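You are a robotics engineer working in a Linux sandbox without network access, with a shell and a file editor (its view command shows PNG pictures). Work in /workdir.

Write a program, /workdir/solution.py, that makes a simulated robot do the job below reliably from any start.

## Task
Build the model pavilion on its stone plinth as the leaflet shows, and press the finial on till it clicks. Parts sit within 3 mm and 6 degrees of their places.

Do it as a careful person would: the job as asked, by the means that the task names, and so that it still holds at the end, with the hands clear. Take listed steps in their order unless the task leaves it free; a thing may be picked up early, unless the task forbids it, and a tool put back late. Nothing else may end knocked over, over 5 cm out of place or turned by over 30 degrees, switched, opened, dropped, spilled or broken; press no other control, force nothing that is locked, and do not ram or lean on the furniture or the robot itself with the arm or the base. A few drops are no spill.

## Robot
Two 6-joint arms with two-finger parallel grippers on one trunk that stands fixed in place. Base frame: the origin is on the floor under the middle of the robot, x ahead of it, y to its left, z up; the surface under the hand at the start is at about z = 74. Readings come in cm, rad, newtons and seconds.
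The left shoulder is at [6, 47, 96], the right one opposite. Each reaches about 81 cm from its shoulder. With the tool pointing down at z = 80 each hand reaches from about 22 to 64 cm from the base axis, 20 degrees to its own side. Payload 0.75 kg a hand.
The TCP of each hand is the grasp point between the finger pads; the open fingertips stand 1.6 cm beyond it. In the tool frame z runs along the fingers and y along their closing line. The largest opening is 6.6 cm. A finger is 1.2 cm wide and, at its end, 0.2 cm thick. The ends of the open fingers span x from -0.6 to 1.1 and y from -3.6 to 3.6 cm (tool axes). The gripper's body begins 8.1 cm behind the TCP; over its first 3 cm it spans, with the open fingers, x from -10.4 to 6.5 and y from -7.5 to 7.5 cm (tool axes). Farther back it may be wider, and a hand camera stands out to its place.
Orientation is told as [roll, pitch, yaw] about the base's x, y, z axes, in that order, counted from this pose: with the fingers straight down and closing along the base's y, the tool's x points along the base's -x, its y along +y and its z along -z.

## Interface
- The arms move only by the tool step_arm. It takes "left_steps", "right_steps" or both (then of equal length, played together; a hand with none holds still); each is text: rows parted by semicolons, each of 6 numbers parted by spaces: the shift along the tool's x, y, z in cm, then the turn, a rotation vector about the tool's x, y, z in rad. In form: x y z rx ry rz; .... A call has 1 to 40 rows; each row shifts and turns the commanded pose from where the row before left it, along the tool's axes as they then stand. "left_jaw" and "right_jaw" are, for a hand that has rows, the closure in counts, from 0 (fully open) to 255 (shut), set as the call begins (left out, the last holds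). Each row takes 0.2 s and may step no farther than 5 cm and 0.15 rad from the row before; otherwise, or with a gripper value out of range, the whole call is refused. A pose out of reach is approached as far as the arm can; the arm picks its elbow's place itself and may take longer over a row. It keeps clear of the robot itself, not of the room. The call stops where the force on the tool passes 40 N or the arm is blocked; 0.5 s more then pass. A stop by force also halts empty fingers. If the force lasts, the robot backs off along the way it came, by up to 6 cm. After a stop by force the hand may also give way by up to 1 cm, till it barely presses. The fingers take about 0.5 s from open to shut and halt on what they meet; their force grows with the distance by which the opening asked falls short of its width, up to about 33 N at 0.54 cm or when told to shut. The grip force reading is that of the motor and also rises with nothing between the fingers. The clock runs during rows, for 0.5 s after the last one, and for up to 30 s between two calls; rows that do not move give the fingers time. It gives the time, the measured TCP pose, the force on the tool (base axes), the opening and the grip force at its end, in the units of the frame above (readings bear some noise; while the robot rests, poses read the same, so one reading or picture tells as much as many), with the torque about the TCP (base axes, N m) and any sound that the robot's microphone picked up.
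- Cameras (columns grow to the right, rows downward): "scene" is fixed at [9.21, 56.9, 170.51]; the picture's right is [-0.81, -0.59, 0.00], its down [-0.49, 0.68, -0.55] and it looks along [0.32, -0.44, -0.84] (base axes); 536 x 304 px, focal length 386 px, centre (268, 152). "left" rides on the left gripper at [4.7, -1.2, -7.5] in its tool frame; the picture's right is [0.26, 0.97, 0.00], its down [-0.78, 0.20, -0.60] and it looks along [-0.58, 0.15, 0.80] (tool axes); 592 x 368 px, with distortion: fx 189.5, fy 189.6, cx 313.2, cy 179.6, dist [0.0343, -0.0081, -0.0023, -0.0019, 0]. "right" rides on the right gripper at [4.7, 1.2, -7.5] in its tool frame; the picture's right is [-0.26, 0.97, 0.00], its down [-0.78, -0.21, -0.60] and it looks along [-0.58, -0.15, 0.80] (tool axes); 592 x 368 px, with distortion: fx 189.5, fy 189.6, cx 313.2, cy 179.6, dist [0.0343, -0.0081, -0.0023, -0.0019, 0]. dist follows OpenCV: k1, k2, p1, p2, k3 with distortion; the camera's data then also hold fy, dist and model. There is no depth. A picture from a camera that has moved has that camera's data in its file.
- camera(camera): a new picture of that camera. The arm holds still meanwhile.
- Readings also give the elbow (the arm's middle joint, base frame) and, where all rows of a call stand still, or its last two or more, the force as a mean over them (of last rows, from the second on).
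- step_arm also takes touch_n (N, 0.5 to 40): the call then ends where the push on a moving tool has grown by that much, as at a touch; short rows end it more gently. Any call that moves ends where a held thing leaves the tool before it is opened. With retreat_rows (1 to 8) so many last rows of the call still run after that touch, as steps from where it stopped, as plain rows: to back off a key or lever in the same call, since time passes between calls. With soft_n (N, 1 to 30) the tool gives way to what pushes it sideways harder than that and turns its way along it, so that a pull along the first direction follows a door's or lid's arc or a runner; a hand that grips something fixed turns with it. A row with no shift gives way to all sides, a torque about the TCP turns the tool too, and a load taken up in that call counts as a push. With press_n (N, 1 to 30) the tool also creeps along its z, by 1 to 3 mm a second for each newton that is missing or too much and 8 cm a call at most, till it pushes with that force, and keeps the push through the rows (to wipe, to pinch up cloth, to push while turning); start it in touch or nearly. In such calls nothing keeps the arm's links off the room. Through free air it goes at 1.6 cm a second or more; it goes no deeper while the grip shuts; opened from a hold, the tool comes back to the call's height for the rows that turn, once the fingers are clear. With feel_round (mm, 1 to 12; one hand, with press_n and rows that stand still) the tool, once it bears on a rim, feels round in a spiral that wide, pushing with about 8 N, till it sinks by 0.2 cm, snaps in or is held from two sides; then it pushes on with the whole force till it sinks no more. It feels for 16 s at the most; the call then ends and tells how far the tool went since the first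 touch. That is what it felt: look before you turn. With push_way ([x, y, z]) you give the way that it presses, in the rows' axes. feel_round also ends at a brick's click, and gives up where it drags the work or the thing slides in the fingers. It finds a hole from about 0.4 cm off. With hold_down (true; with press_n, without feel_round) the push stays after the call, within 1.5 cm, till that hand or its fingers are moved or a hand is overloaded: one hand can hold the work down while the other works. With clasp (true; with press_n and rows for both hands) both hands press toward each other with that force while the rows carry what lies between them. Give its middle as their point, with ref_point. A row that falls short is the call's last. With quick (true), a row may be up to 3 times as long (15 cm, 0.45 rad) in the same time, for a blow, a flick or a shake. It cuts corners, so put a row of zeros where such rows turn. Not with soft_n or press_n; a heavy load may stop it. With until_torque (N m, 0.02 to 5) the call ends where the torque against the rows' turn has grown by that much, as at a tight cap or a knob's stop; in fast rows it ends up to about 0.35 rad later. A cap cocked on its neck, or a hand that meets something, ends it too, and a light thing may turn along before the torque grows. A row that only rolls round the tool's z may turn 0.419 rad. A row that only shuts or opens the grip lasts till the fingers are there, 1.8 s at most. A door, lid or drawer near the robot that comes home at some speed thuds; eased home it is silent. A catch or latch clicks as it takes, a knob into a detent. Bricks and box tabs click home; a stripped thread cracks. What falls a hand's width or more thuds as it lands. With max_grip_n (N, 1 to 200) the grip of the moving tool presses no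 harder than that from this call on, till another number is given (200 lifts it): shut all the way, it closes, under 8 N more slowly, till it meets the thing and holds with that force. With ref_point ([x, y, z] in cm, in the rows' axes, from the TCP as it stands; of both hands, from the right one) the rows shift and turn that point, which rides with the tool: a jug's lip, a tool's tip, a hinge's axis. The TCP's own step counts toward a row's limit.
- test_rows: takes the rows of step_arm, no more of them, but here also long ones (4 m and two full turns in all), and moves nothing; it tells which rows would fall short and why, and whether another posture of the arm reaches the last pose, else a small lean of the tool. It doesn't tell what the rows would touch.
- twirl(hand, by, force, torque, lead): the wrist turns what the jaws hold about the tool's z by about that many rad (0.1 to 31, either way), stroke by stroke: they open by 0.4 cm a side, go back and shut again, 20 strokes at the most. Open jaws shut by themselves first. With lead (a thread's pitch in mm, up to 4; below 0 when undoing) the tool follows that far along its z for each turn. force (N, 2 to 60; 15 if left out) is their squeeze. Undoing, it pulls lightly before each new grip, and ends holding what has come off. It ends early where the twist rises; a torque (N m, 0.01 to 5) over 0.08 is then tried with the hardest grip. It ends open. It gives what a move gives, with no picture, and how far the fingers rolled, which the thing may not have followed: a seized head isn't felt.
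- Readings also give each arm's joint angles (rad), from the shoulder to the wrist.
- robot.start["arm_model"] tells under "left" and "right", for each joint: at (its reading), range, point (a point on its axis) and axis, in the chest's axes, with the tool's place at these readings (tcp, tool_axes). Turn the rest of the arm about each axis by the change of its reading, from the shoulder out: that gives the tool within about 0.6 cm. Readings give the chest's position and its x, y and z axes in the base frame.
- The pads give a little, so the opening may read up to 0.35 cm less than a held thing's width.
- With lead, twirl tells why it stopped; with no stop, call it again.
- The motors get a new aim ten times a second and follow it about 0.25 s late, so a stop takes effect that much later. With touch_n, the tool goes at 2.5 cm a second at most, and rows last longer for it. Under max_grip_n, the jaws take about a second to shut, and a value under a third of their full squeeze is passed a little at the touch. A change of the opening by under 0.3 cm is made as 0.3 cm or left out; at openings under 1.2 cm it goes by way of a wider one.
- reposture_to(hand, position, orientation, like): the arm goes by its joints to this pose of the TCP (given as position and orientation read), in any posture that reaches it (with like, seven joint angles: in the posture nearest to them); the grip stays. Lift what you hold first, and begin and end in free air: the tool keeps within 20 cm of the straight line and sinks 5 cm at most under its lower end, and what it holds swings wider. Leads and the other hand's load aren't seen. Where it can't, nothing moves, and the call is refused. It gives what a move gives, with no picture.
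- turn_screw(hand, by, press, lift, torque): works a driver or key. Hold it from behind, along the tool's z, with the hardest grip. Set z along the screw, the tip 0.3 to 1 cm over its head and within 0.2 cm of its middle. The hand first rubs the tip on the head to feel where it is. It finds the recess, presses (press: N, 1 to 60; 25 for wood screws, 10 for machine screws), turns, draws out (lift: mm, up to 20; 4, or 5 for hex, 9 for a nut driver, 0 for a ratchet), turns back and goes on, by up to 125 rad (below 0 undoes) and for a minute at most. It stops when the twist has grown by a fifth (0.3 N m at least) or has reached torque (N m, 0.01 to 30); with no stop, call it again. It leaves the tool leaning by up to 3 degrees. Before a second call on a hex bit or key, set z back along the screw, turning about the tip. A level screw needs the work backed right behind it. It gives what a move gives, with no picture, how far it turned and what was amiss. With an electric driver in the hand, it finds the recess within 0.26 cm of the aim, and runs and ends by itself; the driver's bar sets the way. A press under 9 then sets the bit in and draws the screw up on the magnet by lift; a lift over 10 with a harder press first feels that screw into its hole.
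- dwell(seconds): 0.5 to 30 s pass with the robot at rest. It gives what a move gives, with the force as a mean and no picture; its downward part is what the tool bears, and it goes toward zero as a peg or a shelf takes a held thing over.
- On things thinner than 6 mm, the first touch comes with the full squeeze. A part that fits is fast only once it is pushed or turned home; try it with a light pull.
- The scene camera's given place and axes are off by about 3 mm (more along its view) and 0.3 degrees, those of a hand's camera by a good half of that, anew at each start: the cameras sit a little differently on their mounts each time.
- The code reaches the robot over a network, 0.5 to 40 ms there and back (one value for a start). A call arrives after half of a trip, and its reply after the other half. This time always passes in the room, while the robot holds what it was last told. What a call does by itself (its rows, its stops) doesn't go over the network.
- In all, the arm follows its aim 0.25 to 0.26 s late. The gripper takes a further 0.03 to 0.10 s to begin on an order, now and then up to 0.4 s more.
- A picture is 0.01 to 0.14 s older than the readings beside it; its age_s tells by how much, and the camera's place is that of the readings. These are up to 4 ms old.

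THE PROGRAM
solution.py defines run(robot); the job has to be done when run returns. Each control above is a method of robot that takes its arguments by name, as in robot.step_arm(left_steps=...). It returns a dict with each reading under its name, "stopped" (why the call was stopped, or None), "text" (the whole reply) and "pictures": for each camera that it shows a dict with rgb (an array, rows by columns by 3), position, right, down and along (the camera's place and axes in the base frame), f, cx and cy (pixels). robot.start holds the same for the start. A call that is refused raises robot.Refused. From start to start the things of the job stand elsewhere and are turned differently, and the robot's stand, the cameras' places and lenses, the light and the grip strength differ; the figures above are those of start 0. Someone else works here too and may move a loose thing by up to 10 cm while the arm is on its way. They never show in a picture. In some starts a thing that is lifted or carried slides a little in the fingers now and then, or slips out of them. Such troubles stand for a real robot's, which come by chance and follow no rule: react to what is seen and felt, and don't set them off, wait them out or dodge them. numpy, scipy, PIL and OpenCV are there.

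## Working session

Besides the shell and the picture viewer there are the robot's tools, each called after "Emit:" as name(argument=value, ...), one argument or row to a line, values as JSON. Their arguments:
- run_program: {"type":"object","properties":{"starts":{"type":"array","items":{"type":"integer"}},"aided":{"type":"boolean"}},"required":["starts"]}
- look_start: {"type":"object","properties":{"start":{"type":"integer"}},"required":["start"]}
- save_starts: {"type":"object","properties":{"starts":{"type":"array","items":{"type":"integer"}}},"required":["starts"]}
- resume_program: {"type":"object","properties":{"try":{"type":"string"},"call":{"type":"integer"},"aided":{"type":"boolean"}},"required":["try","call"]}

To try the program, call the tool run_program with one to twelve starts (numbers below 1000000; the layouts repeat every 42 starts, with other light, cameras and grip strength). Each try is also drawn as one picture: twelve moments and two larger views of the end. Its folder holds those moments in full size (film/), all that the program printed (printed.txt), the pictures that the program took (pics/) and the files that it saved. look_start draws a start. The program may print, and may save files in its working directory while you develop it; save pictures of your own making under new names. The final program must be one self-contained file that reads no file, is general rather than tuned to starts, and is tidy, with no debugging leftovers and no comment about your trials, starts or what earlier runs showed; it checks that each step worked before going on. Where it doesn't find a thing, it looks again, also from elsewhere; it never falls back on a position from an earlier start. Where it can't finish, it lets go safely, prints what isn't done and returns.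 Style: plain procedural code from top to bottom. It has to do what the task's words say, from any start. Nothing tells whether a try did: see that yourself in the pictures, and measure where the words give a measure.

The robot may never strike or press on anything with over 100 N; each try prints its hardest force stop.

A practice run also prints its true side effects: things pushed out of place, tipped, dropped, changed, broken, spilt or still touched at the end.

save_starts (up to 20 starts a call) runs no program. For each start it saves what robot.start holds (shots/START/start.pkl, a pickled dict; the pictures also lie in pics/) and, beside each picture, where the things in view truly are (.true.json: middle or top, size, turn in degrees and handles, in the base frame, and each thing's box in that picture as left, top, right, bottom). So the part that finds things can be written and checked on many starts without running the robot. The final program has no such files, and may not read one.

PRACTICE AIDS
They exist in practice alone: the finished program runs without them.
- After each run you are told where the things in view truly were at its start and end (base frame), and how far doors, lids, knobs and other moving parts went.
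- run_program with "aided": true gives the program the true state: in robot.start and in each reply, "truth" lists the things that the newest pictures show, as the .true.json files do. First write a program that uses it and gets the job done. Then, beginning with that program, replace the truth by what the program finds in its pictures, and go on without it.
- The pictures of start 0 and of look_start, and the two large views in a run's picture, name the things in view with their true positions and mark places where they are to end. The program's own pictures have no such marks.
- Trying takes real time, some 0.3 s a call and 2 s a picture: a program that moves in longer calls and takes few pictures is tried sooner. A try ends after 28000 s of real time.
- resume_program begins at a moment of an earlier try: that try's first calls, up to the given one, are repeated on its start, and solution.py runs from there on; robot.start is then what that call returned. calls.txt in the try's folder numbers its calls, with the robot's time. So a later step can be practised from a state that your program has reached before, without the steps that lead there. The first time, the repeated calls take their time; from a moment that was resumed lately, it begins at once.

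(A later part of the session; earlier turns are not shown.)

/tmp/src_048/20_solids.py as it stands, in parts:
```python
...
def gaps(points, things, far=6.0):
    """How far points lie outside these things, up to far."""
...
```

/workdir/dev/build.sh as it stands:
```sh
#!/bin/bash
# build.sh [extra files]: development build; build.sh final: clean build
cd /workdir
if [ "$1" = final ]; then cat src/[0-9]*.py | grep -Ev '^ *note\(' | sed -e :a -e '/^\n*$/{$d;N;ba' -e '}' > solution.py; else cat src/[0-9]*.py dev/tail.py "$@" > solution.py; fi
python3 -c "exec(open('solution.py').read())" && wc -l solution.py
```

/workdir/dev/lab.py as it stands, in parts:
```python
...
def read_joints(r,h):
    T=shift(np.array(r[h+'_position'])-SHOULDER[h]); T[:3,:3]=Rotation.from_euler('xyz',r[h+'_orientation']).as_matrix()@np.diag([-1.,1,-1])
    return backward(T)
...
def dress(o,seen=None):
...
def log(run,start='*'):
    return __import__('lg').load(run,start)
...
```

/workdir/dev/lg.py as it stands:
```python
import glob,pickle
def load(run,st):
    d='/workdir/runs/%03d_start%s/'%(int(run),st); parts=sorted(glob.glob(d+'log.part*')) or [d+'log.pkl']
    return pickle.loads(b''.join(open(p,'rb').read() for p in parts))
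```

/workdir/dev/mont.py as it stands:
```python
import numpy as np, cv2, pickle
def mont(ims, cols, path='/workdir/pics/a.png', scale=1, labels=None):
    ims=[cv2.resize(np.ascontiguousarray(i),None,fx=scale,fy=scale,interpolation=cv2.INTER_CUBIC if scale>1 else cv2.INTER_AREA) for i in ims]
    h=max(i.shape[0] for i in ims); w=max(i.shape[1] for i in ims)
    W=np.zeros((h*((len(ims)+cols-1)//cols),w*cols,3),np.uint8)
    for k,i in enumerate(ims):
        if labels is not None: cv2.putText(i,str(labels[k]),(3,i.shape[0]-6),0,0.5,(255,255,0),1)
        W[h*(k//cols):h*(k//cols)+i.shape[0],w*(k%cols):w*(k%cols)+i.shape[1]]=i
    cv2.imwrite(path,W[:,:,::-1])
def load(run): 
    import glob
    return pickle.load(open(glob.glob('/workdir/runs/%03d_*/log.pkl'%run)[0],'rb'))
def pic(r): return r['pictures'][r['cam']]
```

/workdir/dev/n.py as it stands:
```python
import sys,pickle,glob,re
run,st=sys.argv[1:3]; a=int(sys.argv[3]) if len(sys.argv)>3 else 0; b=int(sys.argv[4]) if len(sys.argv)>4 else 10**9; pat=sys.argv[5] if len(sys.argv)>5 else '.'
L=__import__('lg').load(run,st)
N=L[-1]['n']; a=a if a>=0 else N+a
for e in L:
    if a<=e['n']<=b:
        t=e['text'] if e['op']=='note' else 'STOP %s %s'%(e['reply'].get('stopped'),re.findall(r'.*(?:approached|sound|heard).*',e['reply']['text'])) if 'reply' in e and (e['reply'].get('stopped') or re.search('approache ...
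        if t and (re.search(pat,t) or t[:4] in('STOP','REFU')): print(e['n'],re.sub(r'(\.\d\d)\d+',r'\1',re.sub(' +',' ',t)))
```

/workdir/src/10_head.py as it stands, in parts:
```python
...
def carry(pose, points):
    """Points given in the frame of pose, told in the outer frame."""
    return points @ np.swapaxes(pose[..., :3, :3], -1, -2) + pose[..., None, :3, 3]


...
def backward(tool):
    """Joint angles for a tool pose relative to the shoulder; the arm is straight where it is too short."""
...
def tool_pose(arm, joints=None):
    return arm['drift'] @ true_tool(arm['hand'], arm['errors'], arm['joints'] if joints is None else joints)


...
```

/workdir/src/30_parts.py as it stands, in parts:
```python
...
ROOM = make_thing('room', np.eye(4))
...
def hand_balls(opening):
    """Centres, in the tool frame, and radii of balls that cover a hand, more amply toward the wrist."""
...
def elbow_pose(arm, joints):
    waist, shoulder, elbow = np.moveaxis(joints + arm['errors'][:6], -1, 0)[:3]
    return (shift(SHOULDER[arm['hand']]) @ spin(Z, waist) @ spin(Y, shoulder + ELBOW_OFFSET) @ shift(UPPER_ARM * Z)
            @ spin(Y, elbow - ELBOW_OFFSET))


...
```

Emit:
run_program(
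  starts=[4003,421,422,429,430,436,438,439,440,441,446,451],
  aided=true,
)

```text
start 4003: the program ran to its end; ended at 3960 s after 2027 calls; force stops 3, the hardest at 40 N; side effects: none; picture: runs/052_start4003/film.png
truly, at the start (base frame, cm): stone plinth middle [53.7, 1.4, 75.2], turned -80.0 degrees; pavilion column middle [49.0, 34.4, 80.2], turned -118.0 degrees; pavilion column middle [46.4, 29.4, 80.2], turned -118.0 degrees; pavilion column middle [44.0, 37.0, 80.2], turned -118.0 degrees; pavilion column middle [41.5, 32.0, 80.2], turned -118.0 degrees; pavilion railing middle [41.5, 26.1, 77.1], turned -28.0 degrees; pavilion railing middle [39.5, 22.1, 77.1], turned -28.0 degrees; pavilion railing middle [37.4, 18.1, 77.1], turned -28.0 degrees; model table middle [38.1, -10.1, 75.9], turned -76.0 degrees; pavilion beam middle [27.6, 10.4, 74.7], turned -91.0 degrees; pavilion beam middle [42.5, 47.5, 74.7], turned 35.0 degrees; pavilion beam middle [58.1, 30.9, 74.7], turned -85.0 degrees; pavilion beam middle [65.2, 31.0, 74.7], turned -116.0 degrees; large pavilion roof middle [55.7, -24.1, 76.6], turned 106.0 degrees; pavilion lantern middle [39.1, 8.0, 75.9], turned 98.0 degrees; small pavilion roof middle [36.7, -29.2, 76.7], turned 16.0 degrees
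truly, at the end (base frame, cm): stone plinth middle [50.3, 1.0, 75.2], turned -80.0 degrees; pavilion column middle [45.1, 5.7, 80.7], turned -140.0 degrees; pavilion column middle [47.0, -5.1, 80.7], turned 159.0 degrees; pavilion column middle [57.8, -3.2, 80.7], turned 158.0 degrees; pavilion railing middle [56.9, 2.1, 77.7], turned 100.0 degrees; pavilion railing middle [52.3, -4.2, 77.7], turned 10.0 degrees; pavilion railing middle [50.4, 6.6, 77.7], turned -170.0 degrees; model table middle [51.4, 1.3, 77.5], turned -58.0 degrees; pavilion beam middle [46.1, 0.2, 85.9], turned -80.0 degrees; pavilion beam middle [52.4, -4.2, 85.9], turned -169.0 degrees; pavilion beam middle [50.5, 6.7, 85.9], turned -170.0 degrees; large pavilion roof middle [51.4, 1.3, 88.5], turned 10.0 degrees; pavilion lantern middle [51.5, 1.3, 92.2], turned 10.0 degrees; small pavilion roof middle [51.5, 1.3, 96.1], turned 100.0 degrees; roof finial middle [51.5, 1.3, 99.7], turned -95.0 degrees; parts holder middle [42.0, 27.0, 74.9], turned -119.0 degrees
The pavilion is built.
calls 2027 pictures 416 cpu 251 real 3434

start 421: the program ran to its end; ended at 1958 s after 1189 calls; force stops 0; side effects: none; picture: runs/052_start421/film.png
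truly, at the start (base frame, cm): 
truly, at the end (base frame, cm): stone plinth middle [44.7, -2.6, 75.2], turned -79.0 degrees; pavilion column middle [52.2, -6.8, 80.7], turned 8.0 degrees; pavilion column middle [41.4, -8.9, 80.7], turned -7.0 degrees; pavilion column middle [39.4, 2.0, 80.7], turned -155.0 degrees; pavilion railing middle [46.8, -7.9, 77.7], turned 11.0 degrees; pavilion railing middle [44.7, 3.0, 77.7], turned 11.0 degrees; pavilion railing middle [51.2, -1.3, 77.7], turned 101.0 degrees; model table middle [45.8, -2.4, 77.5], turned -75.0 degrees; pavilion beam middle [44.8, 3.0, 85.9], turned 11.0 degrees; large pavilion roof middle [45.8, -2.5, 88.5], turned -170.0 degrees; pavilion lantern middle [45.8, -2.4, 92.1], turned -80.0 degrees; small pavilion roof middle [45.8, -2.4, 96.1], turned 101.0 degrees; roof finial middle [45.8, -2.4, 99.7], turned 179.0 degrees
The pavilion is built.
calls 1189 pictures 258 cpu 192 real 2158

start 422: the program ran to its end; ended at 2356 s after 1503 calls; force stops 0; side effects: none; picture: runs/052_start422/film.png
truly, at the start (base frame, cm): 
truly, at the end (base frame, cm): stone plinth middle [46.4, -0.8, 75.2], turned -89.0 degrees; pavilion column middle [53.1, -6.2, 80.7], turned -16.0 degrees; pavilion column middle [41.9, 4.6, 80.7], turned -123.0 degrees; pavilion column middle [42.2, -6.4, 80.7], turned -16.0 degrees; pavilion railing middle [47.6, -6.3, 77.7], turned -179.0 degrees; pavilion railing middle [53.0, -0.7, 77.7], turned -89.0 degrees; model table middle [47.5, -0.8, 77.5], turned 156.0 degrees; pavilion beam middle [47.6, -6.3, 85.9], turned 1.0 degrees; pavilion beam middle [47.5, 4.8, 85.9], turned -179.0 degrees; large pavilion roof middle [47.6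, -0.9, 88.5], turned -89.0 degrees; pavilion lantern middle [47.6, -0.8, 92.1], turned -179.0 degrees; small pavilion roof middle [47.6, -0.8, 96.1], turned 91.0 degrees; roof finial middle [47.6, -0.8, 99.7], turned -173.0 degrees; parts holder middle [35.3, 24.7, 74.9], turned -85.0 degrees
The pavilion is built.
calls 1503 pictures 313 cpu 228 real 2588

start 429: the program ran to its end; ended at 2254 s after 1339 calls; force stops 0; side effects: none; picture: runs/052_start429/film.png
truly, at the start (base frame, cm): 
truly, at the end (base frame, cm): stone plinth middle [48.6, 1.8, 75.2], turned -92.0 degrees; pavilion column middle [44.4, 7.4, 80.7], turned -162.0 degrees; pavilion column middle [44.0, -3.5, 80.7], turned -121.0 degrees; pavilion column middle [55.0, -3.9, 80.7], turned -92.0 degrees; pavilion railing middle [49.8, 7.2, 77.7], turned -2.0 degrees; pavilion railing middle [55.2, 1.6, 77.7], turned -92.0 degrees; pavilion railing middle [49.5, -3.7, 77.7], turned -1.0 degrees; model table middle [49.7, 1.8, 77.5], turned 1.0 degrees; pavilion beam middle [55.1, 1.6, 85.9], turned -92.0 degrees; pavilion beam middle [49.5, -3.8, 85.9], turned 178.0 degrees; pavilion beam middle [49.8, 7.3, 85.9], turned -2.0 degrees; large pavilion roof middle [49.6, 1.9, 88.5], turned -92.0 degrees; pavilion lantern middle [49.6, 1.9, 92.1], turned 178.0 degrees; small pavilion roof middle [49.6, 2.0, 96.1], turned 178.0 degrees; roof finial middle [49.6, 2.0, 99.7], turned -165.0 degrees
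The pavilion is built.
calls 1339 pictures 288 cpu 219 real 2452

start 430: the program ran to its end; ended at 2503 s after 1530 calls; force stops 0; side effects: none; picture: runs/052_start430/film.png
truly, at the start (base frame, cm): 
truly, at the end (base frame, cm): stone plinth middle [51.7, -9.8, 75.2], turned -88.0 degrees; pavilion column middle [58.5, -15.1, 80.7], turned -135.0 degrees; pavilion column middle [58.2, -4.0, 80.7], turned 17.0 degrees; pavilion column middle [47.5, -15.4, 80.7], turned 16.0 degrees; pavilion column middle [47.2, -4.4, 80.7], turned -163.0 degrees; pavilion railing middle [52.9, -15.2, 77.7], turned -178.0 degrees; pavilion railing middle [58.3, -9.5, 77.7], turned -88.0 degrees; pavilion railing middle [52.6, -4.2, 77.7], turned -178.0 degrees; model table middle [52.9, -9.8, 77.5], turned 19.0 degrees; large pavilion roof middle [53.0, -9.8, 88.5], turned -88.0 degrees; pavilion lantern middle [53.0, -9.7, 92.2], turned -88.0 degrees; small pavilion roof middle [52.9, -9.7, 96.1], turned 2.0 degrees; roof finial middle [52.9, -9.7, 99.7], turned 147.0 degrees
The pavilion is built.
calls 1530 pictures 312 cpu 211 real 2717

start 436: the program ran to its end; ended at 2056 s after 1294 calls; force stops 0; side effects: none; picture: runs/052_start436/film.png
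truly, at the start (base frame, cm): 
truly, at the end (base frame, cm): stone plinth middle [48.8, -7.1, 75.2], turned 5.0 degrees; pavilion column middle [54.6, -11.1, 80.7], turned -70.0 degrees; pavilion column middle [43.7, -12.0, 80.7], turned 142.0 degrees; pavilion column middle [42.7, -1.0, 80.7], turned 126.0 degrees; pavilion railing middle [43.2, -6.4, 77.7], turned 95.0 degrees; pavilion railing middle [54.1, -5.7, 77.7], turned 95.0 degrees; pavilion railing middle [48.2, -0.6, 77.7], turned -175.0 degrees; model table middle [48.7, -6.1, 77.5], turned -142.0 degrees; pavilion beam middle [49.1, -11.5, 85.9], turned -176.0 degrees; pavilion beam middle [43.2, -6.5, 85.9], turned -85.0 degrees; large pavilion roof middle [48.6, -5.9, 88.5], turned -175.0 degrees; pavilion lantern middle [48.6, -5.9, 92.2], turned -176.0 degrees; small pavilion roof middle [48.6, -5.9, 96.1], turned 95.0 degrees; roof finial middle [48.6, -5.9, 99.7], turned -156.0 degrees
The pavilion is built.
calls 1294 pictures 266 cpu 184 real 2310

start 438: the program ran to its end; ended at 1899 s after 1178 calls; force stops 0; side effects: none; picture: runs/052_start438/film.png
truly, at the start (base frame, cm): stone plinth middle [55.9, 7.9, 75.2], turned 93.0 degrees; pavilion column middle [40.3, 43.9, 80.2], turned -90.0 degrees; pavilion column middle [40.3, 38.3, 80.2], turned -90.0 degrees; pavilion column middle [34.7, 43.8, 80.2], turned -90.0 degrees; pavilion column middle [34.7, 38.2, 80.2], turned -90.0 degrees; pavilion railing middle [37.6, 33.1, 77.1], turned 0.0 degrees; pavilion railing middle [37.6, 28.6, 77.1], turned 0.0 degrees; pavilion railing middle [37.7, 24.1, 77.1], turned 0.0 degrees; model table middle [49.7, 31.3, 75.9], turned 179.0 degrees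; pavilion beam middle [51.0, 46.9, 74.7], turned 93.0 degrees; pavilion beam middle [67.0, 39.4, 74.7], turned 92.0 degrees; pavilion beam middle [56.9, 33.7, 74.7], turned -81.0 degrees; pavilion beam middle [63.0, 34.7, 74.7], turned -94.0 degrees; large pavilion roof middle [54.9, -15.2, 76.6], turned 170.0 degrees; pavilion lantern middle [38.2, 1.3, 75.9], turned 97.0 degrees; small pavilion roof middle [40.2, -36.5, 76.7], turned 122.0 degrees
truly, at the end (base frame, cm): stone plinth middle [51.4, 8.0, 75.2], turned 94.0 degrees; pavilion column middle [56.2, 2.9, 80.7], turned -10.0 degrees; pavilion column middle [45.2, 2.0, 80.7], turned 22.0 degrees; pavilion column middle [44.4, 13.0, 80.7], turned 4.0 degrees; pavilion railing middle [49.9, 13.4, 77.7], turned -176.0 degrees; pavilion railing middle [44.8, 7.6, 77.7], turned -86.0 degrees; pavilion railing middle [50.7, 2.4, 77.7], turned 4.0 degrees; model table middle [50.3, 7.9, 77.5], turned -106.0 degrees; pavilion beam middle [55.8, 8.3, 85.9], turned 94.0 degrees; large pavilion roof middle [50.3, 8.0, 88.5], turned -85.0 degrees; pavilion lantern middle [50.3, 7.9, 92.1], turned 95.0 degrees; small pavilion roof middle [50.2, 7.9, 96.1], turned -85.0 degrees; roof finial middle [50.2, 7.9, 99.7], turned -97.0 degrees; parts holder middle [37.7, 34.1, 74.9], turned -90.0 degrees
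The pavilion is built.
calls 1178 pictures 255 cpu 194 real 2172

start 439: the program ran to its end; ended at 1990 s after 1250 calls; force stops 0; side effects: none; picture: runs/052_start439/film.png
truly, at the start (base frame, cm): stone plinth middle [58.0, -13.2, 75.2], turned -5.0 degrees; pavilion column middle [40.8, 17.3, 80.2], turned -92.0 degrees; pavilion column middle [40.6, 11.7, 80.2], turned -92.0 degrees; pavilion column middle [35.2, 17.6, 80.2], turned -92.0 degrees; pavilion column middle [35.0, 12.0, 80.2], turned -92.0 degrees; pavilion railing middle [37.6, 6.7, 77.1], turned -2.0 degrees; pavilion railing middle [37.4, 2.2, 77.1], turned -2.0 degrees; pavilion railing middle [37.2, -2.3, 77.1], turned -2.0 degrees; model table middle [67.5, 19.7, 75.9], turned -20.0 degrees; pavilion beam middle [39.7, 26.8, 74.7], turned -19.0 degrees; pavilion beam middle [50.8, 13.9, 74.7], turned -103.0 degrees; pavilion beam middle [56.6, 6.6, 74.7], turned -98.0 degrees; pavilion beam middle [62.6, 15.9, 74.7], turned -89.0 degrees; large pavilion roof middle [56.6, -44.2, 76.6], turned -100.0 degrees; pavilion lantern middle [31.8, -16.6, 75.9], turned -133.0 degrees; small pavilion roof middle [36.5, -41.7, 76.7], turned 36.0 degrees
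truly, at the end (base frame, cm): stone plinth middle [55.2, -14.6, 75.2], turned -4.0 degrees; pavilion column middle [49.5, -18.6, 80.7], turned -94.0 degrees; pavilion column middle [60.5, -19.3, 80.7], turned -50.0 degrees; pavilion column middle [50.2, -7.6, 80.7], turned -93.0 degrees; pavilion column middle [61.2, -8.3, 80.7], turned -109.0 degrees; pavilion railing middle [49.8, -13.2, 77.7], turned 86.0 degrees; pavilion railing middle [55.6, -8.0, 77.7], turned -4.0 degrees; pavilion railing middle [60.8, -13.9, 77.7], turned 86.0 degrees; large pavilion roof middle [55.4, -13.5, 88.5], turned 176.0 degrees; pavilion lantern middle [55.4, -13.4, 92.1], turned -94.0 degrees; small pavilion roof middle [55.4, -13.5, 96.1], turned -3.0 degrees; roof finial middle [55.4, -13.5, 99.7], turned 173.0 degrees
The pavilion is built.
calls 1250 pictures 260 cpu 183 real 2252

start 440: the program ran to its end; ended at 2551 s after 1511 calls; force stops 0; side effects: none; picture: runs/052_start440/film.png
truly, at the start (base frame, cm): 
truly, at the end (base frame, cm): stone plinth middle [48.2, -6.6, 75.2], turned 87.0 degrees; pavilion column middle [52.3, -12.3, 80.7], turned -138.0 degrees; pavilion column middle [41.3, -11.7, 80.7], turned -139.0 degrees; pavilion column middle [41.9, -0.7, 80.7], turned 129.0 degrees; pavilion railing middle [46.7, -12.0, 77.7], turned 177.0 degrees; pavilion railing middle [41.6, -6.1, 77.7], turned -94.0 degrees; model table middle [47.1, -6.5, 77.5], turned -83.0 degrees; pavilion beam middle [47.5, -0.9, 85.9], turned -3.0 degrees; large pavilion roof middle [47.1, -6.4, 88.5], turned 86.0 degrees; pavilion lantern middle [47.1, -6.4, 92.1], turned 176.0 degrees; small pavilion roof middle [47.1, -6.4, 96.1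], turned 176.0 degrees; roof finial middle [47.1, -6.4, 99.7], turned 169.0 degrees
The pavilion is built.
calls 1511 pictures 320 cpu 240 real 2727

start 441: the program ran to its end; ended at 2124 s after 1303 calls; force stops 0; side effects: none; picture: runs/052_start441/film.png
truly, at the start (base frame, cm): 
truly, at the end (base frame, cm): stone plinth middle [37.2, -11.9, 75.2], turned -156.0 degrees; pavilion column middle [45.0, -15.7, 80.7], turned -141.0 degrees; pavilion column middle [30.4, -10.2, 80.7], turned 172.0 degrees; pavilion column middle [40.4, -5.6, 80.7], turned 159.0 degrees; pavilion railing middle [32.6, -15.1, 77.7], turned -66.0 degrees; pavilion railing middle [42.7, -10.7, 77.7], turned 114.0 degrees; model table middle [37.7, -12.9, 77.5], turned 159.0 degrees; pavilion beam middle [42.7, -10.6, 85.9], turned -65.0 degrees; pavilion beam middle [32.6, -15.2, 85.9], turned -65.0 degrees; large pavilion roof middle [37.8, -13.0, 88.5], turned -65.0 degrees; pavilion lantern middle [37.8, -12.9, 92.2], turned 24.0 degrees; small pavilion roof middle [37.8, -12.9, 96.1], turned 114.0 degrees; roof finial middle [37.8, -12.9, 99.7], turned 147.0 degrees
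The pavilion is built.
calls 1303 pictures 270 cpu 198 real 2469

start 446: the program ran to its end; ended at 2382 s after 1412 calls; force stops 0; side effects: none; picture: runs/052_start446/film.png
truly, at the start (base frame, cm): stone plinth middle [55.8, -3.3, 75.2], turned -6.0 degrees; pavilion column middle [43.4, 30.3, 80.2], turned -104.0 degrees; pavilion column middle [42.1, 24.9, 80.2], turned -104.0 degrees; pavilion column middle [38.0, 31.6, 80.2], turned -104.0 degrees; pavilion column middle [36.7, 26.2, 80.2], turned -104.0 degrees; pavilion railing middle [38.2, 20.5, 77.1], turned -14.0 degrees; pavilion railing middle [37.1, 16.1, 77.1], turned -14.0 degrees; pavilion railing middle [36.0, 11.8, 77.1], turned -14.0 degrees; model table middle [41.2, -1.9, 75.9], turned -14.0 degrees; pavilion beam middle [50.8, 31.5, 74.7], turned -93.0 degrees; pavilion beam middle [72.2, 21.3, 74.7], turned -83.0 degrees; pavilion beam middle [57.4, 23.6, 74.7], turned -84.0 degrees; pavilion beam middle [67.8, 20.3, 74.7], turned -89.0 degrees; large pavilion roof middle [61.6, -37.6, 76.6], turned 7.0 degrees; pavilion lantern middle [36.4, -22.1, 75.9], turned 52.0 degrees; small pavilion roof middle [40.7, -39.4, 76.7], turned 75.0 degrees
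truly, at the end (base frame, cm): stone plinth middle [51.6, -3.1, 75.2], turned -5.0 degrees; pavilion column middle [45.8, -7.0, 80.7], turned -161.0 degrees; pavilion column middle [56.8, -7.9, 80.7], turned 124.0 degrees; pavilion column middle [46.7, 4.0, 80.7], turned 116.0 degrees; pavilion railing middle [46.3, -1.5, 77.7], turned -95.0 degrees; pavilion railing middle [57.2, -2.4, 77.7], turned 85.0 degrees; model table middle [51.7, -2.0, 77.5], turned 59.0 degrees; pavilion beam middle [52.1, 3.5, 85.9], turned -4.0 degrees; pavilion beam middle [46.2, -1.6, 85.8], turned 86.0 degrees; large pavilion roof middle [51.7, -2.0, 88.4], turned -4.0 degrees; pavilion lantern middle [51.7, -1.9, 92.1], turned 176.0 degrees; small pavilion roof middle [51.7, -1.9, 96.1], turned -4.0 degrees; roof finial middle [51.7, -1.9, 99.7], turned 175.0 degrees
The pavilion is built.
calls 1412 pictures 301 cpu 200 real 2565

start 451: the program ran to its end; ended at 2116 s after 1396 calls; force stops 0; side effects: none; picture: runs/052_start451/film.png
truly, at the start (base frame, cm): 
truly, at the end (base frame, cm): stone plinth middle [52.6, 0.0, 75.2], turned 120.0 degrees; pavilion column middle [59.2, -2.5, 80.7], turned -16.0 degrees; pavilion column middle [49.6, -8.1, 80.7], turned -16.0 degrees; pavilion column middle [44.2, 1.5, 80.7], turned 104.0 degrees; pavilion railing middle [48.8, 4.2, 77.7], turned 30.0 degrees; pavilion railing middle [54.4, -5.3, 77.7], turned 30.0 degrees; pavilion railing middle [46.9, -3.3, 77.7], turned 120.0 degrees; model table middle [51.7, -0.6, 77.5], turned 146.0 degrees; pavilion beam middle [54.4, -5.3, 85.8], turned -150.0 degrees; large pavilion roof middle [51.6, -0.4, 88.4], turned 120.0 degrees; pavilion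 lantern middle [51.6, -0.5, 92.1], turned 30.0 degrees; small pavilion roof middle [51.6, -0.5, 96.1], turned 120.0 degrees; roof finial middle [51.6, -0.5, 99.7], turned -71.0 degrees; parts holder middle [35.3, 30.1, 74.9], turned -91.0 degrees
The pavilion is built.
calls 1396 pictures 291 cpu 189 real 2357
```

```bash
cd /workdir/dev; ./build.sh final; python3 audit.py 52 | cut -c1-400; python3 s.py 52 2>&1 | cut -c1-420; python3 - <<'E'
import lg
L=lg.load(52,4003)
for e in L:
    if e.get('reply',{}).get('stopped'): print(e['n'],e['reply']['stopped'])
E
```

```text
2393 solution.py
52 4003 299 0 
52 421 140 0 
52 422 170 0 
52 429 176 0 
52 430 183 0 
52 436 148 1 826 hand_over w4.4>4.4 start 3.0 fast 2.0 end -0.8 room
52 438 131 0 
52 439 139 1 1161 put_down+finial w2.2>2.2 start 3.0 fast 0.6 end 0.2 large roof
52 440 206 0 
52 441 155 1 465 approach+column w1.4>1.4 start 1.5 fast 0.8 end 1.9 rack
52 446 179 1 944 hand_over w0.0>0.0 start 3.0 fast 2.7 end -0.5 beam
52 451 143 0 
421| ta66:pv. ra103:pwss. ra149:pwss. ra197:phwss. co262:pv. co308:pv^v. co393:pv. co440:pv. be516:pv. be560:phv. be624:pwvv.nnn be738:Lkphwv.n la909:pv. la976:pv. sm1043:pv. fi1111:pv<snap>_. 
422| ta140:v_uv_upv^v. ra200:pw^w^w. ra275:pwss. ra322:phws. co387:pv. co445:pv^v. co517:pv. co569:pv. be656:LPkpv. be733:phv. be798:pwvv.nnnnnnpwvv. FAIL be1060:n be1077:Lkphwv.n la1232:pv. la1293:pv. sm1362:pv. fi1430:pv<snap>_. 
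429| ta126:v_uv_uLPkpv. ra197:LPkphws. ra317:pwss. ra369:pw^wss. co450:pv. co497:pv. co545:pv. co589:pv. be671:pv. be713:pv. be752:phwvv.n be867:pwv.n la967:pv. la1031:pv. sm1100:pv. fi1159:pv<snap>_. fi1312:LkR 
430| ta67:pv. ra108:phw^wss. ra212:phw^w^w^w^wI.ws. ra409:phwss. co478:phv. co553:phv. co621:pv^v. co690:phv. be794:pv. be830:LkLkphv. be977:phwv.n be1059:Lkphwv.n la1242:pv. la1308:pv. sm1388:pv. fi1450:pv<snap>_. 
436| ta136:v_uv_uLPkpv. ra232:phwss. ra317:pwss. ra380:pwss. co431:pv. co485:phv. co559:pv. co611:pv. be688:pv^v. be741:phv. be810:phwvv.n be905:pwv.n la1006:pv. la1071:pv. sm1138:pv. fi1207:p.v<snap>_. 
438| ta127:v_uv_upv. ra168:pw^wss. ra231:pw^w^wss. ra307:pwss. co366:pv. co420:pv. co469:pv. co528:pv. be604:pv. be644:Lkpv. be721:pwv.n be787:pwv.n la893:pv. la966:pv. sm1034:pv. fi1100:pv<snap>_. 
439| ta103:uv_uupdpv. ra167:pwss. ra224:pwss. ra273:pwss. co322:pv. co373:pv. co431:pv. co482:pv. be559:phv. be622:phv. be681:phwvv.nn be800:phwvv.n la919:pv. la987:pv. sm1051:pv^v. fi1148:pdpv<snap>_. 
440| ta67:p!kpdpv. ra182:LPkpwss. ra291:LPkpwss. ra391:phwss. co458:pv. co513:pv. co564:phv. co637:pv. be716:phv. be777:pv. be819:pwvv.nnnnn be989:Lkphwv.n la1143:pv. la1210:pv^v^v. sm1328:pv^v. fi1422:pv<snap>_. 
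441| ta180:Lukv_uv_upv. ra222:pwss. ra277:phwss. ra343:pwss. co397:pv. co452:pv. co501:pv. co550:phv. be644:phv^v. be718:phv. be776:phw^wv.n be879:pwv.n la1001:pv. la1060:pv. sm1122:pv. fi1189:Ppdp.v<snap>_. 
446| ta127:v_uv_upv. ra179:pwss. ra234:phwss. ra304:pwss. co357:pv. co402:pv. co446:phv. co513:pv. be589:pv^v^v. be661:LkLPkphv^^v. be810:phwv.n be902:Lkphwv.n la1044:pv. la1105:!kpv^v. sm1261:pv. fi1323:p.v<snap>_. 
451| ta124:v_uv_upv. ra161:phwss. ra230:phw^wss.pwss. ra365:pwss. co412:pv. co474:pv^v. co577:pv^v^v. co676:pv. be764:pv. be806:pv. be852:phw^w^wv.n be966:Lkphwv.n la1115:pv. la1178:pv. sm1248:pv. fi1311:pv<snap>_. 
4003| ta128:v_uv_upv. ra176:phws. ra240:pws. ra294:pw^wss. co380:pv. co446:pv. co505:pv. co554:pv. be628:LPkpv. be721:pv. be766:phwv.n be863:LPkLPkLPkLPkLPkLPkLPkLPk!LPk FAIL be1186:LPkLPkLPkLPkLPkLPk!LPkLPk!LPk FAIL be1519:LPkLPkLkpwv.nn la1746:pv. la1811:pv. sm1892:pv. fi1954:pv<snap>_. 
1137 stopped in row 4 (left hand): the force on the tool passed its limit at 40 N (the readings are from after the stop); the commanded pose is now the measured one
1404 stopped in row 3 (left hand): the force on the tool passed its limit at 40 N (the readings are from after the stop); the commanded pose is now the measured one
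1469 stopped in row 3 (left hand): the force on the tool passed its limit at 40 N (the readings are from after the stop); the commanded pose is now the measured one
```

```bash
cd /workdir/dev; python3 n.py 52 4003 860 1640 'plan_for|close_on|seek|rake|glide.*False' | cut -c1-130 | head -70; python3 n.py 52 4003 863 885 | cut -c1-150
```

```text
863 plan_for[863] [1] 0.00 -> plan(13.55 left beam@[64.7 31.7 75.4]) 0.5s
872 glide[870] left 0.30 -> False 0.0s
876 close_on[869] left beam@[64.9 31.7 75.4] -> False 0.0s
895 seek[876] beam@[64.7 31.6 75.4] -> True 3.0s
895 plan_for[895] [1] 0.20 -> plan(13.44 left beam@[64.7 31.6 75.4]) 0.5s
908 glide[906] left 0.17 -> False 0.0s
912 close_on[898] left beam@[64.8 31.6 75.4] -> False 0.1s
934 seek[912] beam@[64.7 31.6 75.4] -> True 2.9s
934 plan_for[934] [1] 0.40 -> plan(13.56 left beam@[64.7 31.6 75.4]) 0.5s
943 glide[939] left 0.17 -> False 0.0s
947 close_on[937] left beam@[64.8 31.6 75.4] -> False 0.0s
968 seek[947] beam@[64.7 31.6 75.4] -> True 2.7s
968 plan_for[968] [1] 0.60 -> plan(11.69 left beam@[64.7 31.6 75.4]) 0.5s
976 glide[974] left 0.17 -> False 0.0s
979 close_on[971] left beam@[64.8 31.6 75.4] -> False 0.0s
1002 seek[979] beam@[64.7 31.6 75.4] -> True 2.8s
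1002 plan_for[1002] [1] 0.80 -> plan(13.62 left beam@[64.7 31.6 75.4]) 0.5s
1009 glide[1006] left 0.30 -> False 0.0s
1012 close_on[1005] left beam@[64.9 31.7 75.4] -> False 0.0s
1033 seek[1012] beam@[64.7 31.6 75.4] -> True 3.0s
1033 plan_for[1033] [1] 1.00 -> plan(5.43 left beam@[64.7 31.6 75.4]) 0.5s
1042 glide[1038] left 0.17 -> False 0.0s
1045 close_on[1036] left beam@[64.7 31.6 75.4] -> False 0.0s
1068 seek[1045] beam@[64.7 31.6 75.3] -> True 2.9s
1068 plan_for[1068] [1] 1.20 -> plan(14.03 left beam@[64.7 31.6 75.3]) 0.5s
1074 glide[1072] left 0.30 -> False 0.0s
1077 close_on[1071] left beam@[64.8 31.6 75.3] -> False 0.0s
1098 seek[1077] beam@[64.7 31.6 75.4] -> True 3.2s
1098 plan_for[1098] [1] 1.40 -> plan(13.64 left beam@[64.7 31.6 75.4]) 0.5s
1105 glide[1102] left 0.30 -> False 0.0s
1108 close_on[1101] left beam@[64.8 31.6 75.4] -> False 0.0s
1130 seek[1108] beam@[64.7 31.6 75.3] -> True 3.0s
1130 plan_for[1130] [1] 1.60 -> plan(14.35 left beam@[64.7 31.6 75.3]) 0.5s
1137 STOP stopped in row 4 (left hand): the force on the tool passed its limit at 40 N (the readings are from after the stop); the
1137 glide[1136] left 0.30 -> False 0.0s
1140 close_on[1134] left beam@[64.9 31.7 75.3] -> False 0.0s
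1162 seek[1140] beam@[64.7 31.6 75.4] -> True 3.0s
1186 plan_for[1186] [1] 1.00 -> plan(13.67 left beam@[64.7 31.6 75.4]) 0.5s
1195 glide[1193] left 0.30 -> False 0.0s
1200 close_on[1191] left beam@[65. 31.9 75.4] -> False 0.0s
1221 seek[1200] beam@[64.7 31.6 75.3] -> True 2.8s
1221 plan_for[1221] [1] 1.20 -> plan(13.90 left beam@[64.7 31.6 75.3]) 0.5s
1230 glide[1226] left 0.17 -> False 0.0s
1234 close_on[1224] left beam@[64.9 31.7 75.3] -> False 0.0s
1256 seek[1234] beam@[64.7 31.6 75.3] -> True 3.0s
1256 plan_for[1256] [1] 1.40 -> plan(14.38 left beam@[64.7 31.6 75.3]) 0.6s
1264 glide[1262] left 0.17 -> False 0.0s
1267 close_on[1260] left beam@[64.8 31.6 75.3] -> False 0.0s
1290 seek[1267] beam@[64.7 31.6 75.4] -> True 2.9s
1290 plan_for[1290] [1] 1.60 -> plan(13.74 left beam@[64.7 31.6 75.4]) 0.5s
1297 glide[1295] left 0.17 -> False 0.0s
1301 close_on[1293] left beam@[64.7 31.6 75.4] -> False 0.0s
1323 seek[1301] beam@[64.7 31.6 75.4] -> True 2.9s
1323 plan_for[1323] [1] 1.80 -> plan(13.61 left beam@[64.7 31.6 75.4]) 0.5s
1335 glide[1331] left 0.17 -> False 0.0s
1339 close_on[1326] left beam@[64.8 31.6 75.4] -> False 0.1s
1361 seek[1339] beam@[64.7 31.6 75.4] -> True 2.9s
1361 plan_for[1361] [1] 2.00 -> plan(15.10 left beam@[64.7 31.6 75.4]) 0.5s
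1370 glide[1368] left 0.17 -> False 0.0s
1373 close_on[1364] left beam@[65. 31.8 75.4] -> False 0.0s
1396 seek[1373] beam@[64.7 31.6 75.3] -> True 2.9s
1396 plan_for[1396] [1] 2.20 -> plan(14.98 left beam@[64.7 31.6 75.3]) 0.5s
1404 STOP stopped in row 3 (left hand): the force on the tool passed its limit at 40 N (the readings are from after the stop); the
1404 glide[1401] left 0.30 -> False 0.0s
1407 close_on[1399] left beam@[65. 31.8 75.3] -> False 0.0s
1429 seek[1407] beam@[64.7 31.6 75.3] -> True 3.0s
1429 plan_for[1429] [1] 2.40 -> plan(13.28 left beam@[64.7 31.6 75.3]) 0.5s
1435 glide[1433] left 0.30 -> False 0.0s
1438 close_on[1432] left beam@[64.8 31.6 75.3] -> False 0.0s
1461 seek[1438] beam@[64.7 31.6 75.3] -> True 3.0s
863 measure[861] -> [0.94 0.94 0.78] 1.0s
863 check[861] beam@[52.4 -3.7 86.6] beam@ -> None 1.0s
863 nudge[844] beam@[52.4 -3.7 86.6] beam@ -> True 4.7s
863  height -0.00 [ 0.08 -0.55 -0.03 -8.36 -1.48 -6.77]
863 fill[766] beam@ -> True 13.1s
863 nudge[863] beam@[64.7 31.7 75.4] beam@ -> False 0.0s
863 plan_for[863] [1] 0.00 -> plan(13.55 left beam@[64.7 31.7 75.4]) 0.5s
865 travel[863] right [ 0. -0.35 1.75 0. 1.45 0. ] -> True 0.0s
868 travel[863] left [-0.41 1.15 0.44 0.05 1.5 1.64] 6.60 -> True 0.1s
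869 measure[868] -> [1. 1.] 0.1s
870 glide[869] left 0.60 3.20 -> True 0.0s
872 glide[870] left 0.30 -> False 0.0s
875 glide[873] left -> True 0.0s
876 glide[875] left -> True 0.0s
876 let_go[872] left 3.20 -> None 0.0s
876 close_on[869] left beam@[64.9 31.7 75.4] -> False 0.0s
876 lose[876] beam@[64.9 31.7 75.4] -> None 0.0s
876 pick_up[863] plan(13.55 left beam@[64.9 31.7 75.4]) -> False 0.2s
879 travel[876] left [-0.65 0.28 2.29 2.14 0.54 -2.46] 6.60 -> True 0.0s
882 travel[880] left [ 0.29 0.98 0.94 -0.98 1.43 -2.38] 6.60 -> True 0.0s
885 travel[883] left [-0.1 0.29 2.51 -2.8 0.87 -1.83] 6.60 -> True 0.0s
```

```bash
cd /workdir/dev; sed -n 110,175p ../src/70_grasps.py; cat > /tmp/q.py <<'E'
exec(open('lab.py').read())
L=log(52,4003)
for e in L:
    if e['op']=='step_arm' and (869<=e['n']<=873 or 903<=e['n']<=909 or 1038<=e['n']<=1043 or 1134<=e['n']<=1138):
        r=e['reply']; print(e['n'],len(e['kw']['left_steps'].split(';')),read_joints(r,'left'),backward(e['cmd']['left'])-read_joints(r,'left'),r['left_ft_force'],re.findall(r'[^\n]*approached[^\n]*',r['text'])[:1])
E
python3 /tmp/q.py | cut -c1-260;  python3 n.py 52 4003 1519 1700 'plan_for|rake' | cut -c1-150
```

```text
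    cost = HANDOVER_COST * (1 if kind in ('railing', 'column', 'beam') else 3)
    return np.where(room > 0.6, cost + 0.5 * ramp(-room, -2.5, -0.6), np.inf)


@functools.cache
def handover_costs(kind):
    return np.array([meeting_costs(kind, grasp).min(0) for grasp in grasps_of(kind)])


def stops_for(world, kind, turns, things):
    """Poses on free parts of the table in which a part, resting in these ways, can be put down."""
    spots = np.array([[x, y, TABLE_Z + 1] for x in range(22, 62, 2) for y in range(-50, 51, 2)], float)
    stops = []
    for rest in rests(kind, turns):
        reach = length(carry(rest, SHAPES[kind]['points'])[:, :2]).max()
        room = np.minimum(gaps(spots, without(things, ROOM), 25), gaps(spots + 8 * Z, [ROOM], 25) + reach / 2) - reach
        room = np.minimum(room, spots[:, 0] - world['front'] - reach / 2 - 3)
        cramped = 100 * (room < 1) + 3 * np.maximum(5 - room, 0)
        chosen = [spots[(length(spots[:, :2] - wish) + cramped).argmin()] for wish in ([33, 0], [46, 28], [46, -28])]
        count = PINCHES[kind][1] if abs(rest[2, 2]) > 0.9 else 1
        yaws = spin(Z, np.arange(0, 2 * np.pi / count - 0.01, np.pi / 6))
        stops += [shift(spot * [1, 1, 0]) @ yaw @ rest for spot in chosen for yaw in yaws]
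    return np.array(stops)


def plan_for(world, parts, goal, whim):
    """The cheapest way to get one of these parts to its goal; whim is a random cost that varies the choice.

    'onward' tells for each hand and grasp what the rest of the way costs, and 'stops' with 'stop costs'
    the same for poses on the table. Handovers and stops are only weighed where they may pay.
    """
    parts = [part for part in parts if part['kind'] == 'beam' and part['pose'][2, 2] * goal[2, 2] > 0.5] or parts
    kind, arms = parts[0]['kind'], world['arms']
    grasps = grasps_of(kind)
    variants = symmetries(kind)[:, None] @ grasps
    things = [ROOM] + without(world['things'], *parts[:len(parts) == 1])
    onward = {hand: place_costs(arms[hand], kind, goal, grasps, things).min(0) for hand in HANDS}
    picks = [(part, hand, pick_costs(world, arms[hand], part, variants)
              + world['random'].uniform(0, whim, variants.shape[:2]))
             for part in parts for hand in HANDS]
    plan = {'onward': onward, 'stops': np.zeros((0, 4, 4)), 'stop costs': np.zeros(0)}
    for bound in HANDOVER_COST + min(costs.min() for costs in onward.values()) + 0.3, 2 * STOP_COST, GRACE_COST:
        part, hand, costs = min(((part, hand, costs + onward[hand]) for part, hand, costs in picks),
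                                key=lambda pick: pick[2].min())
        plan.update(part=part, arm=arms[hand], grasp=variants.reshape(-1, 4, 4)[costs.argmin()], cost=costs.min())
        if plan['cost'] < bound:
            return plan
        if bound == 2 * STOP_COST:
            turns = [shift(-goal[:3, 3]) @ goal]
            turns += [turn for turn in RESTING[kind][1:] if turn[2, 2] > part['pose'][2, 2] - 0.4]
            plan['stops'] = stops_for(world, kind, turns, things)
            holds = {hand: np.array([hold_costs(arms[hand], kind, stop, variants, things).min(0)
                                     for stop in plan['stops']]) for hand in HANDS}
        for hand in HANDS * 2:
            if len(plan['stops']):
                plan['stop costs'] = (STOP_COST * (3 if kind in ('railing', 'column') else 1)
                                      + np.min([holds[each] + onward[each] for each in HANDS], (0, 2)))
                onward[hand] = np.minimum(onward[hand], (holds[hand] + plan['stop costs'][:, None]).min(0))
            onward[hand] = np.minimum(onward[hand], (handover_costs(kind) + onward[OTHER[hand]]).min(1))
    return plan


870 4 [-0.402  1.184  0.439  0.046  1.473  1.641] [ 0.004 -0.005 -0.015 -0.001 -0.004 -0.004] [-16.6, 7.1, 2.7] []
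871 5 [-0.404  1.184  0.473  0.048  1.427  1.64 ] [ 0.004  0.018 -0.002  0.003 -0.009 -0.001] [-33.2, 12.9, 8.8] []
872 1 [-0.406  1.181  0.48   0.051  1.424  1.638] [ 0.001 -0.012 -0.016 -0.002  0.003  0.003] [1.6, -0.2, 1.1] []
873 4 [-0.406  1.182  0.478  0.05   1.425  1.638] [ 0.001 -0.013 -0.014 -0.002  0.003  0.003] [-0.9, -0.8, 1.9] []
903 2 [-0.403  1.183  0.495  0.045  1.41   1.643] [ 0.004 -0.008 -0.015  0.    -0.002 -0.001] [-18.5, 8.1, 1.7] []
904 3 [-0.403  1.188  0.521  0.049  1.391  1.639] [ 0.003 -0.008 -0.021 -0.003  0.003  0.001] [-15.0, 5.9, 1.9] []
905 2 [-0.403  1.185  0.499  0.04   1.403  1.65 ] [ 0.004 -0.012 -0.018  0.001  0.001 -0.   ] [-15.8, 6.3, 1.5] []
906 2 [-0.403  1.19   0.504  0.046  1.394  1.65 ] [ 0.003 -0.001 -0.008  0.002  0.003 -0.011] [-0.2, 0.4, 3.6] []
907 5 [-0.403  1.19   0.526  0.048  1.363  1.637] [ 0.003  0.029 -0.023 -0.002  0.002 -0.005] [-29.1, 12.5, 8.9] []
908 1 [-0.403  1.195  0.502  0.05   1.378  1.635] [ 0.004 -0.012  0.011 -0.002 -0.011 -0.005] [-2.4, 0.7, 3.6] []
909 4 [-0.403  1.189  0.513  0.051  1.38   1.634] [ 0.005 -0.006  0.    -0.003 -0.013 -0.004] [-23.4, 10.2, 4.6] []
1038 5 [-0.394  1.178  0.533  0.048  1.382 -1.494] [-0.006 -0.017  0.001  0.002 -0.006  0.005] [-1.1, 1.4, 2.6] []
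1039 5 [-0.393  1.196  0.545  0.048  1.338 -1.485] [-0.005 -0.007 -0.     0.004 -0.004  0.   ] [0.3, 0.3, 3.5] []
1040 2 [-0.395  1.197  0.565  0.058  1.335 -1.49 ] [-0.003 -0.002 -0.018 -0.003  0.001 -0.007] [-20.5, 8.5, 4.1] []
1041 2 [-0.394  1.193  0.538  0.044  1.344 -1.49 ] [ 0.001  0.009 -0.019  0.001 -0.002 -0.005] [-25.8, 10.6, 6.2] []
1042 1 [-0.395  1.195  0.534  0.047  1.344 -1.491] [-0.004 -0.026 -0.003 -0.002 -0.002  0.002] [10.5, -4.1, 0.4] []
1043 4 [-0.395  1.195  0.532  0.047  1.354 -1.489] [-0.004 -0.026 -0.002 -0.001 -0.012  0.001] [-12.4, 5.0, 0.6] []
1135 4 [-0.394  1.184  0.428  0.05   1.473 -1.492] [-0.006 -0.002 -0.01   0.002 -0.003 -0.003] [-9.2, 4.3, 3.7] []
1136 3 [-0.397  1.183  0.463  0.051  1.457 -1.492] [ 0.005  0.005 -0.026  0.002  0.013  0.005] [1.8, -0.2, 2.9] []
1137 4 [-0.391  1.182  0.438  0.054  1.449 -1.488] [ 0.009  0.037 -0.008 -0.003 -0.011  0.003] [7.5, -4.0, 0.5] []
1138 4 [-0.39   1.184  0.434  0.051  1.453 -1.486] [-0.001 -0.002  0.004  0.003 -0.004 -0.002] [-2.3, 1.0, 0.0] []
1519 plan_for[1519] [1] 2.00 -> plan(13.48 left beam@[64.7 31.6 75.4]) 0.5s
1555 plan_for[1555] [1] 2.20 -> plan(14.18 left beam@[64.7 31.6 75.3]) 0.5s
1564 STOP None ['left hand out of reach, approached as far as the arm can: row 1 (row 1: joint 2 at its end (1 is at the shoulder); short by 0.4 cm an
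1593 plan_for[1593] [1] 2.40 -> plan(inf left beam@[64.7 31.5 75.4]) 0.5s
1593  rake 13.24 24.76 [ 3.36 -3.3 0.70] [-5.25 2.45 0. ] 0 [ 0.31 -0.49 -0.81 ]
1604 rake[1593] beam@[64.7 31.5 75.4] -> True 2.3s
1625 plan_for[1625] [1] 2.60 -> plan(1.27 left beam@[60.8 33.5 75.4]) 0.1s
```

```bash
cd /workdir/dev; cat > /tmp/q.py <<'E'
exec(open('lab.py').read())
for run,st,n in (52,436,826),(45,156,694),(52,446,944),(47,188,167),(46,139,1277):
    L=log(run,st); e=[e for e in L if e['op']=='fit' and e['n']>n][0]; w=dress(e['world']); s=[e for e in L if e['op']=='step_arm' and e['n']==n][0]
    h='left' if 'left_steps' in s['kw'] else 'right'; arm=w['arms'][h]; print(run,st,h,arm['joints'],tool_pose(arm)[:3,3],s['reply'][h+'_ft_force'])
    c,r=hand_balls(s['reply'][h+'_width']); P=np.r_[carry(tool_pose(arm),c),carry(elbow_pose(arm,arm['joints']),np.outer([10,18,25],Z))]; r=np.r_[r,4,4,4]; c=np.r_[c,np.zeros((3,3))]
    for t in [ROOM]+w['things']:
        g=gaps(P,[t])-r; i=g.argmin()
        if g[i]<1: print('  ',t['kind'],c[i],r[i],P[i],g[i])
E
python3 /tmp/q.py
```

```text
52 436 right [ 1.424  0.816  1.644 -1.812  1.155  2.341] [31.059  3.262 85.855] [0.1, -7.4, 3.5]
   room [  0.   0. -13.] 4.6 [18.813 -0.572 87.936] -0.8458099519291333
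45 156 right [ 1.578  0.698  1.686 -1.879  1.19   0.937] [25.382  4.482 91.501] [0.4, -5.6, 3.1]
   room [ 1.   5.8 -8.9] 2.6 [16.826  0.479 86.539] -0.5610199607919584
52 446 right [ 0.721  0.796  1.32   1.578  0.874 -0.151] [43.293  5.377 91.456] [-6.2, -7.2, 2.8]
   column [-1.  -5.8 -8.9] 2.6 [43.447 -4.846 88.403] 0.33056858147754786
   beam [-1.  -5.8 -8.9] 2.6 [43.447 -4.846 88.403] -0.4869844565738921
47 188 left [-0.504  0.844  1.504 -1.562  1.289 -2.265] [43.371  5.513 87.398] [-6.5, 3.1, 4.3]
   column [ -8.4  -1.  -11. ] 3.3 [38.189 18.385 87.256] 0.3606301347220384
   column [ -8.4  -1.  -11. ] 3.3 [38.189 18.385 87.256] 0.4078548569781417
46 139 left [-1.343  0.578  1.724  0.735  1.122 -2.199] [27.492 11.117 82.118] [-1.1, 6.5, 2.4]
   room [ 4.9  1.  -8.8] 2.1 [18.996  7.333 86.112] 0.23952763943581568
```

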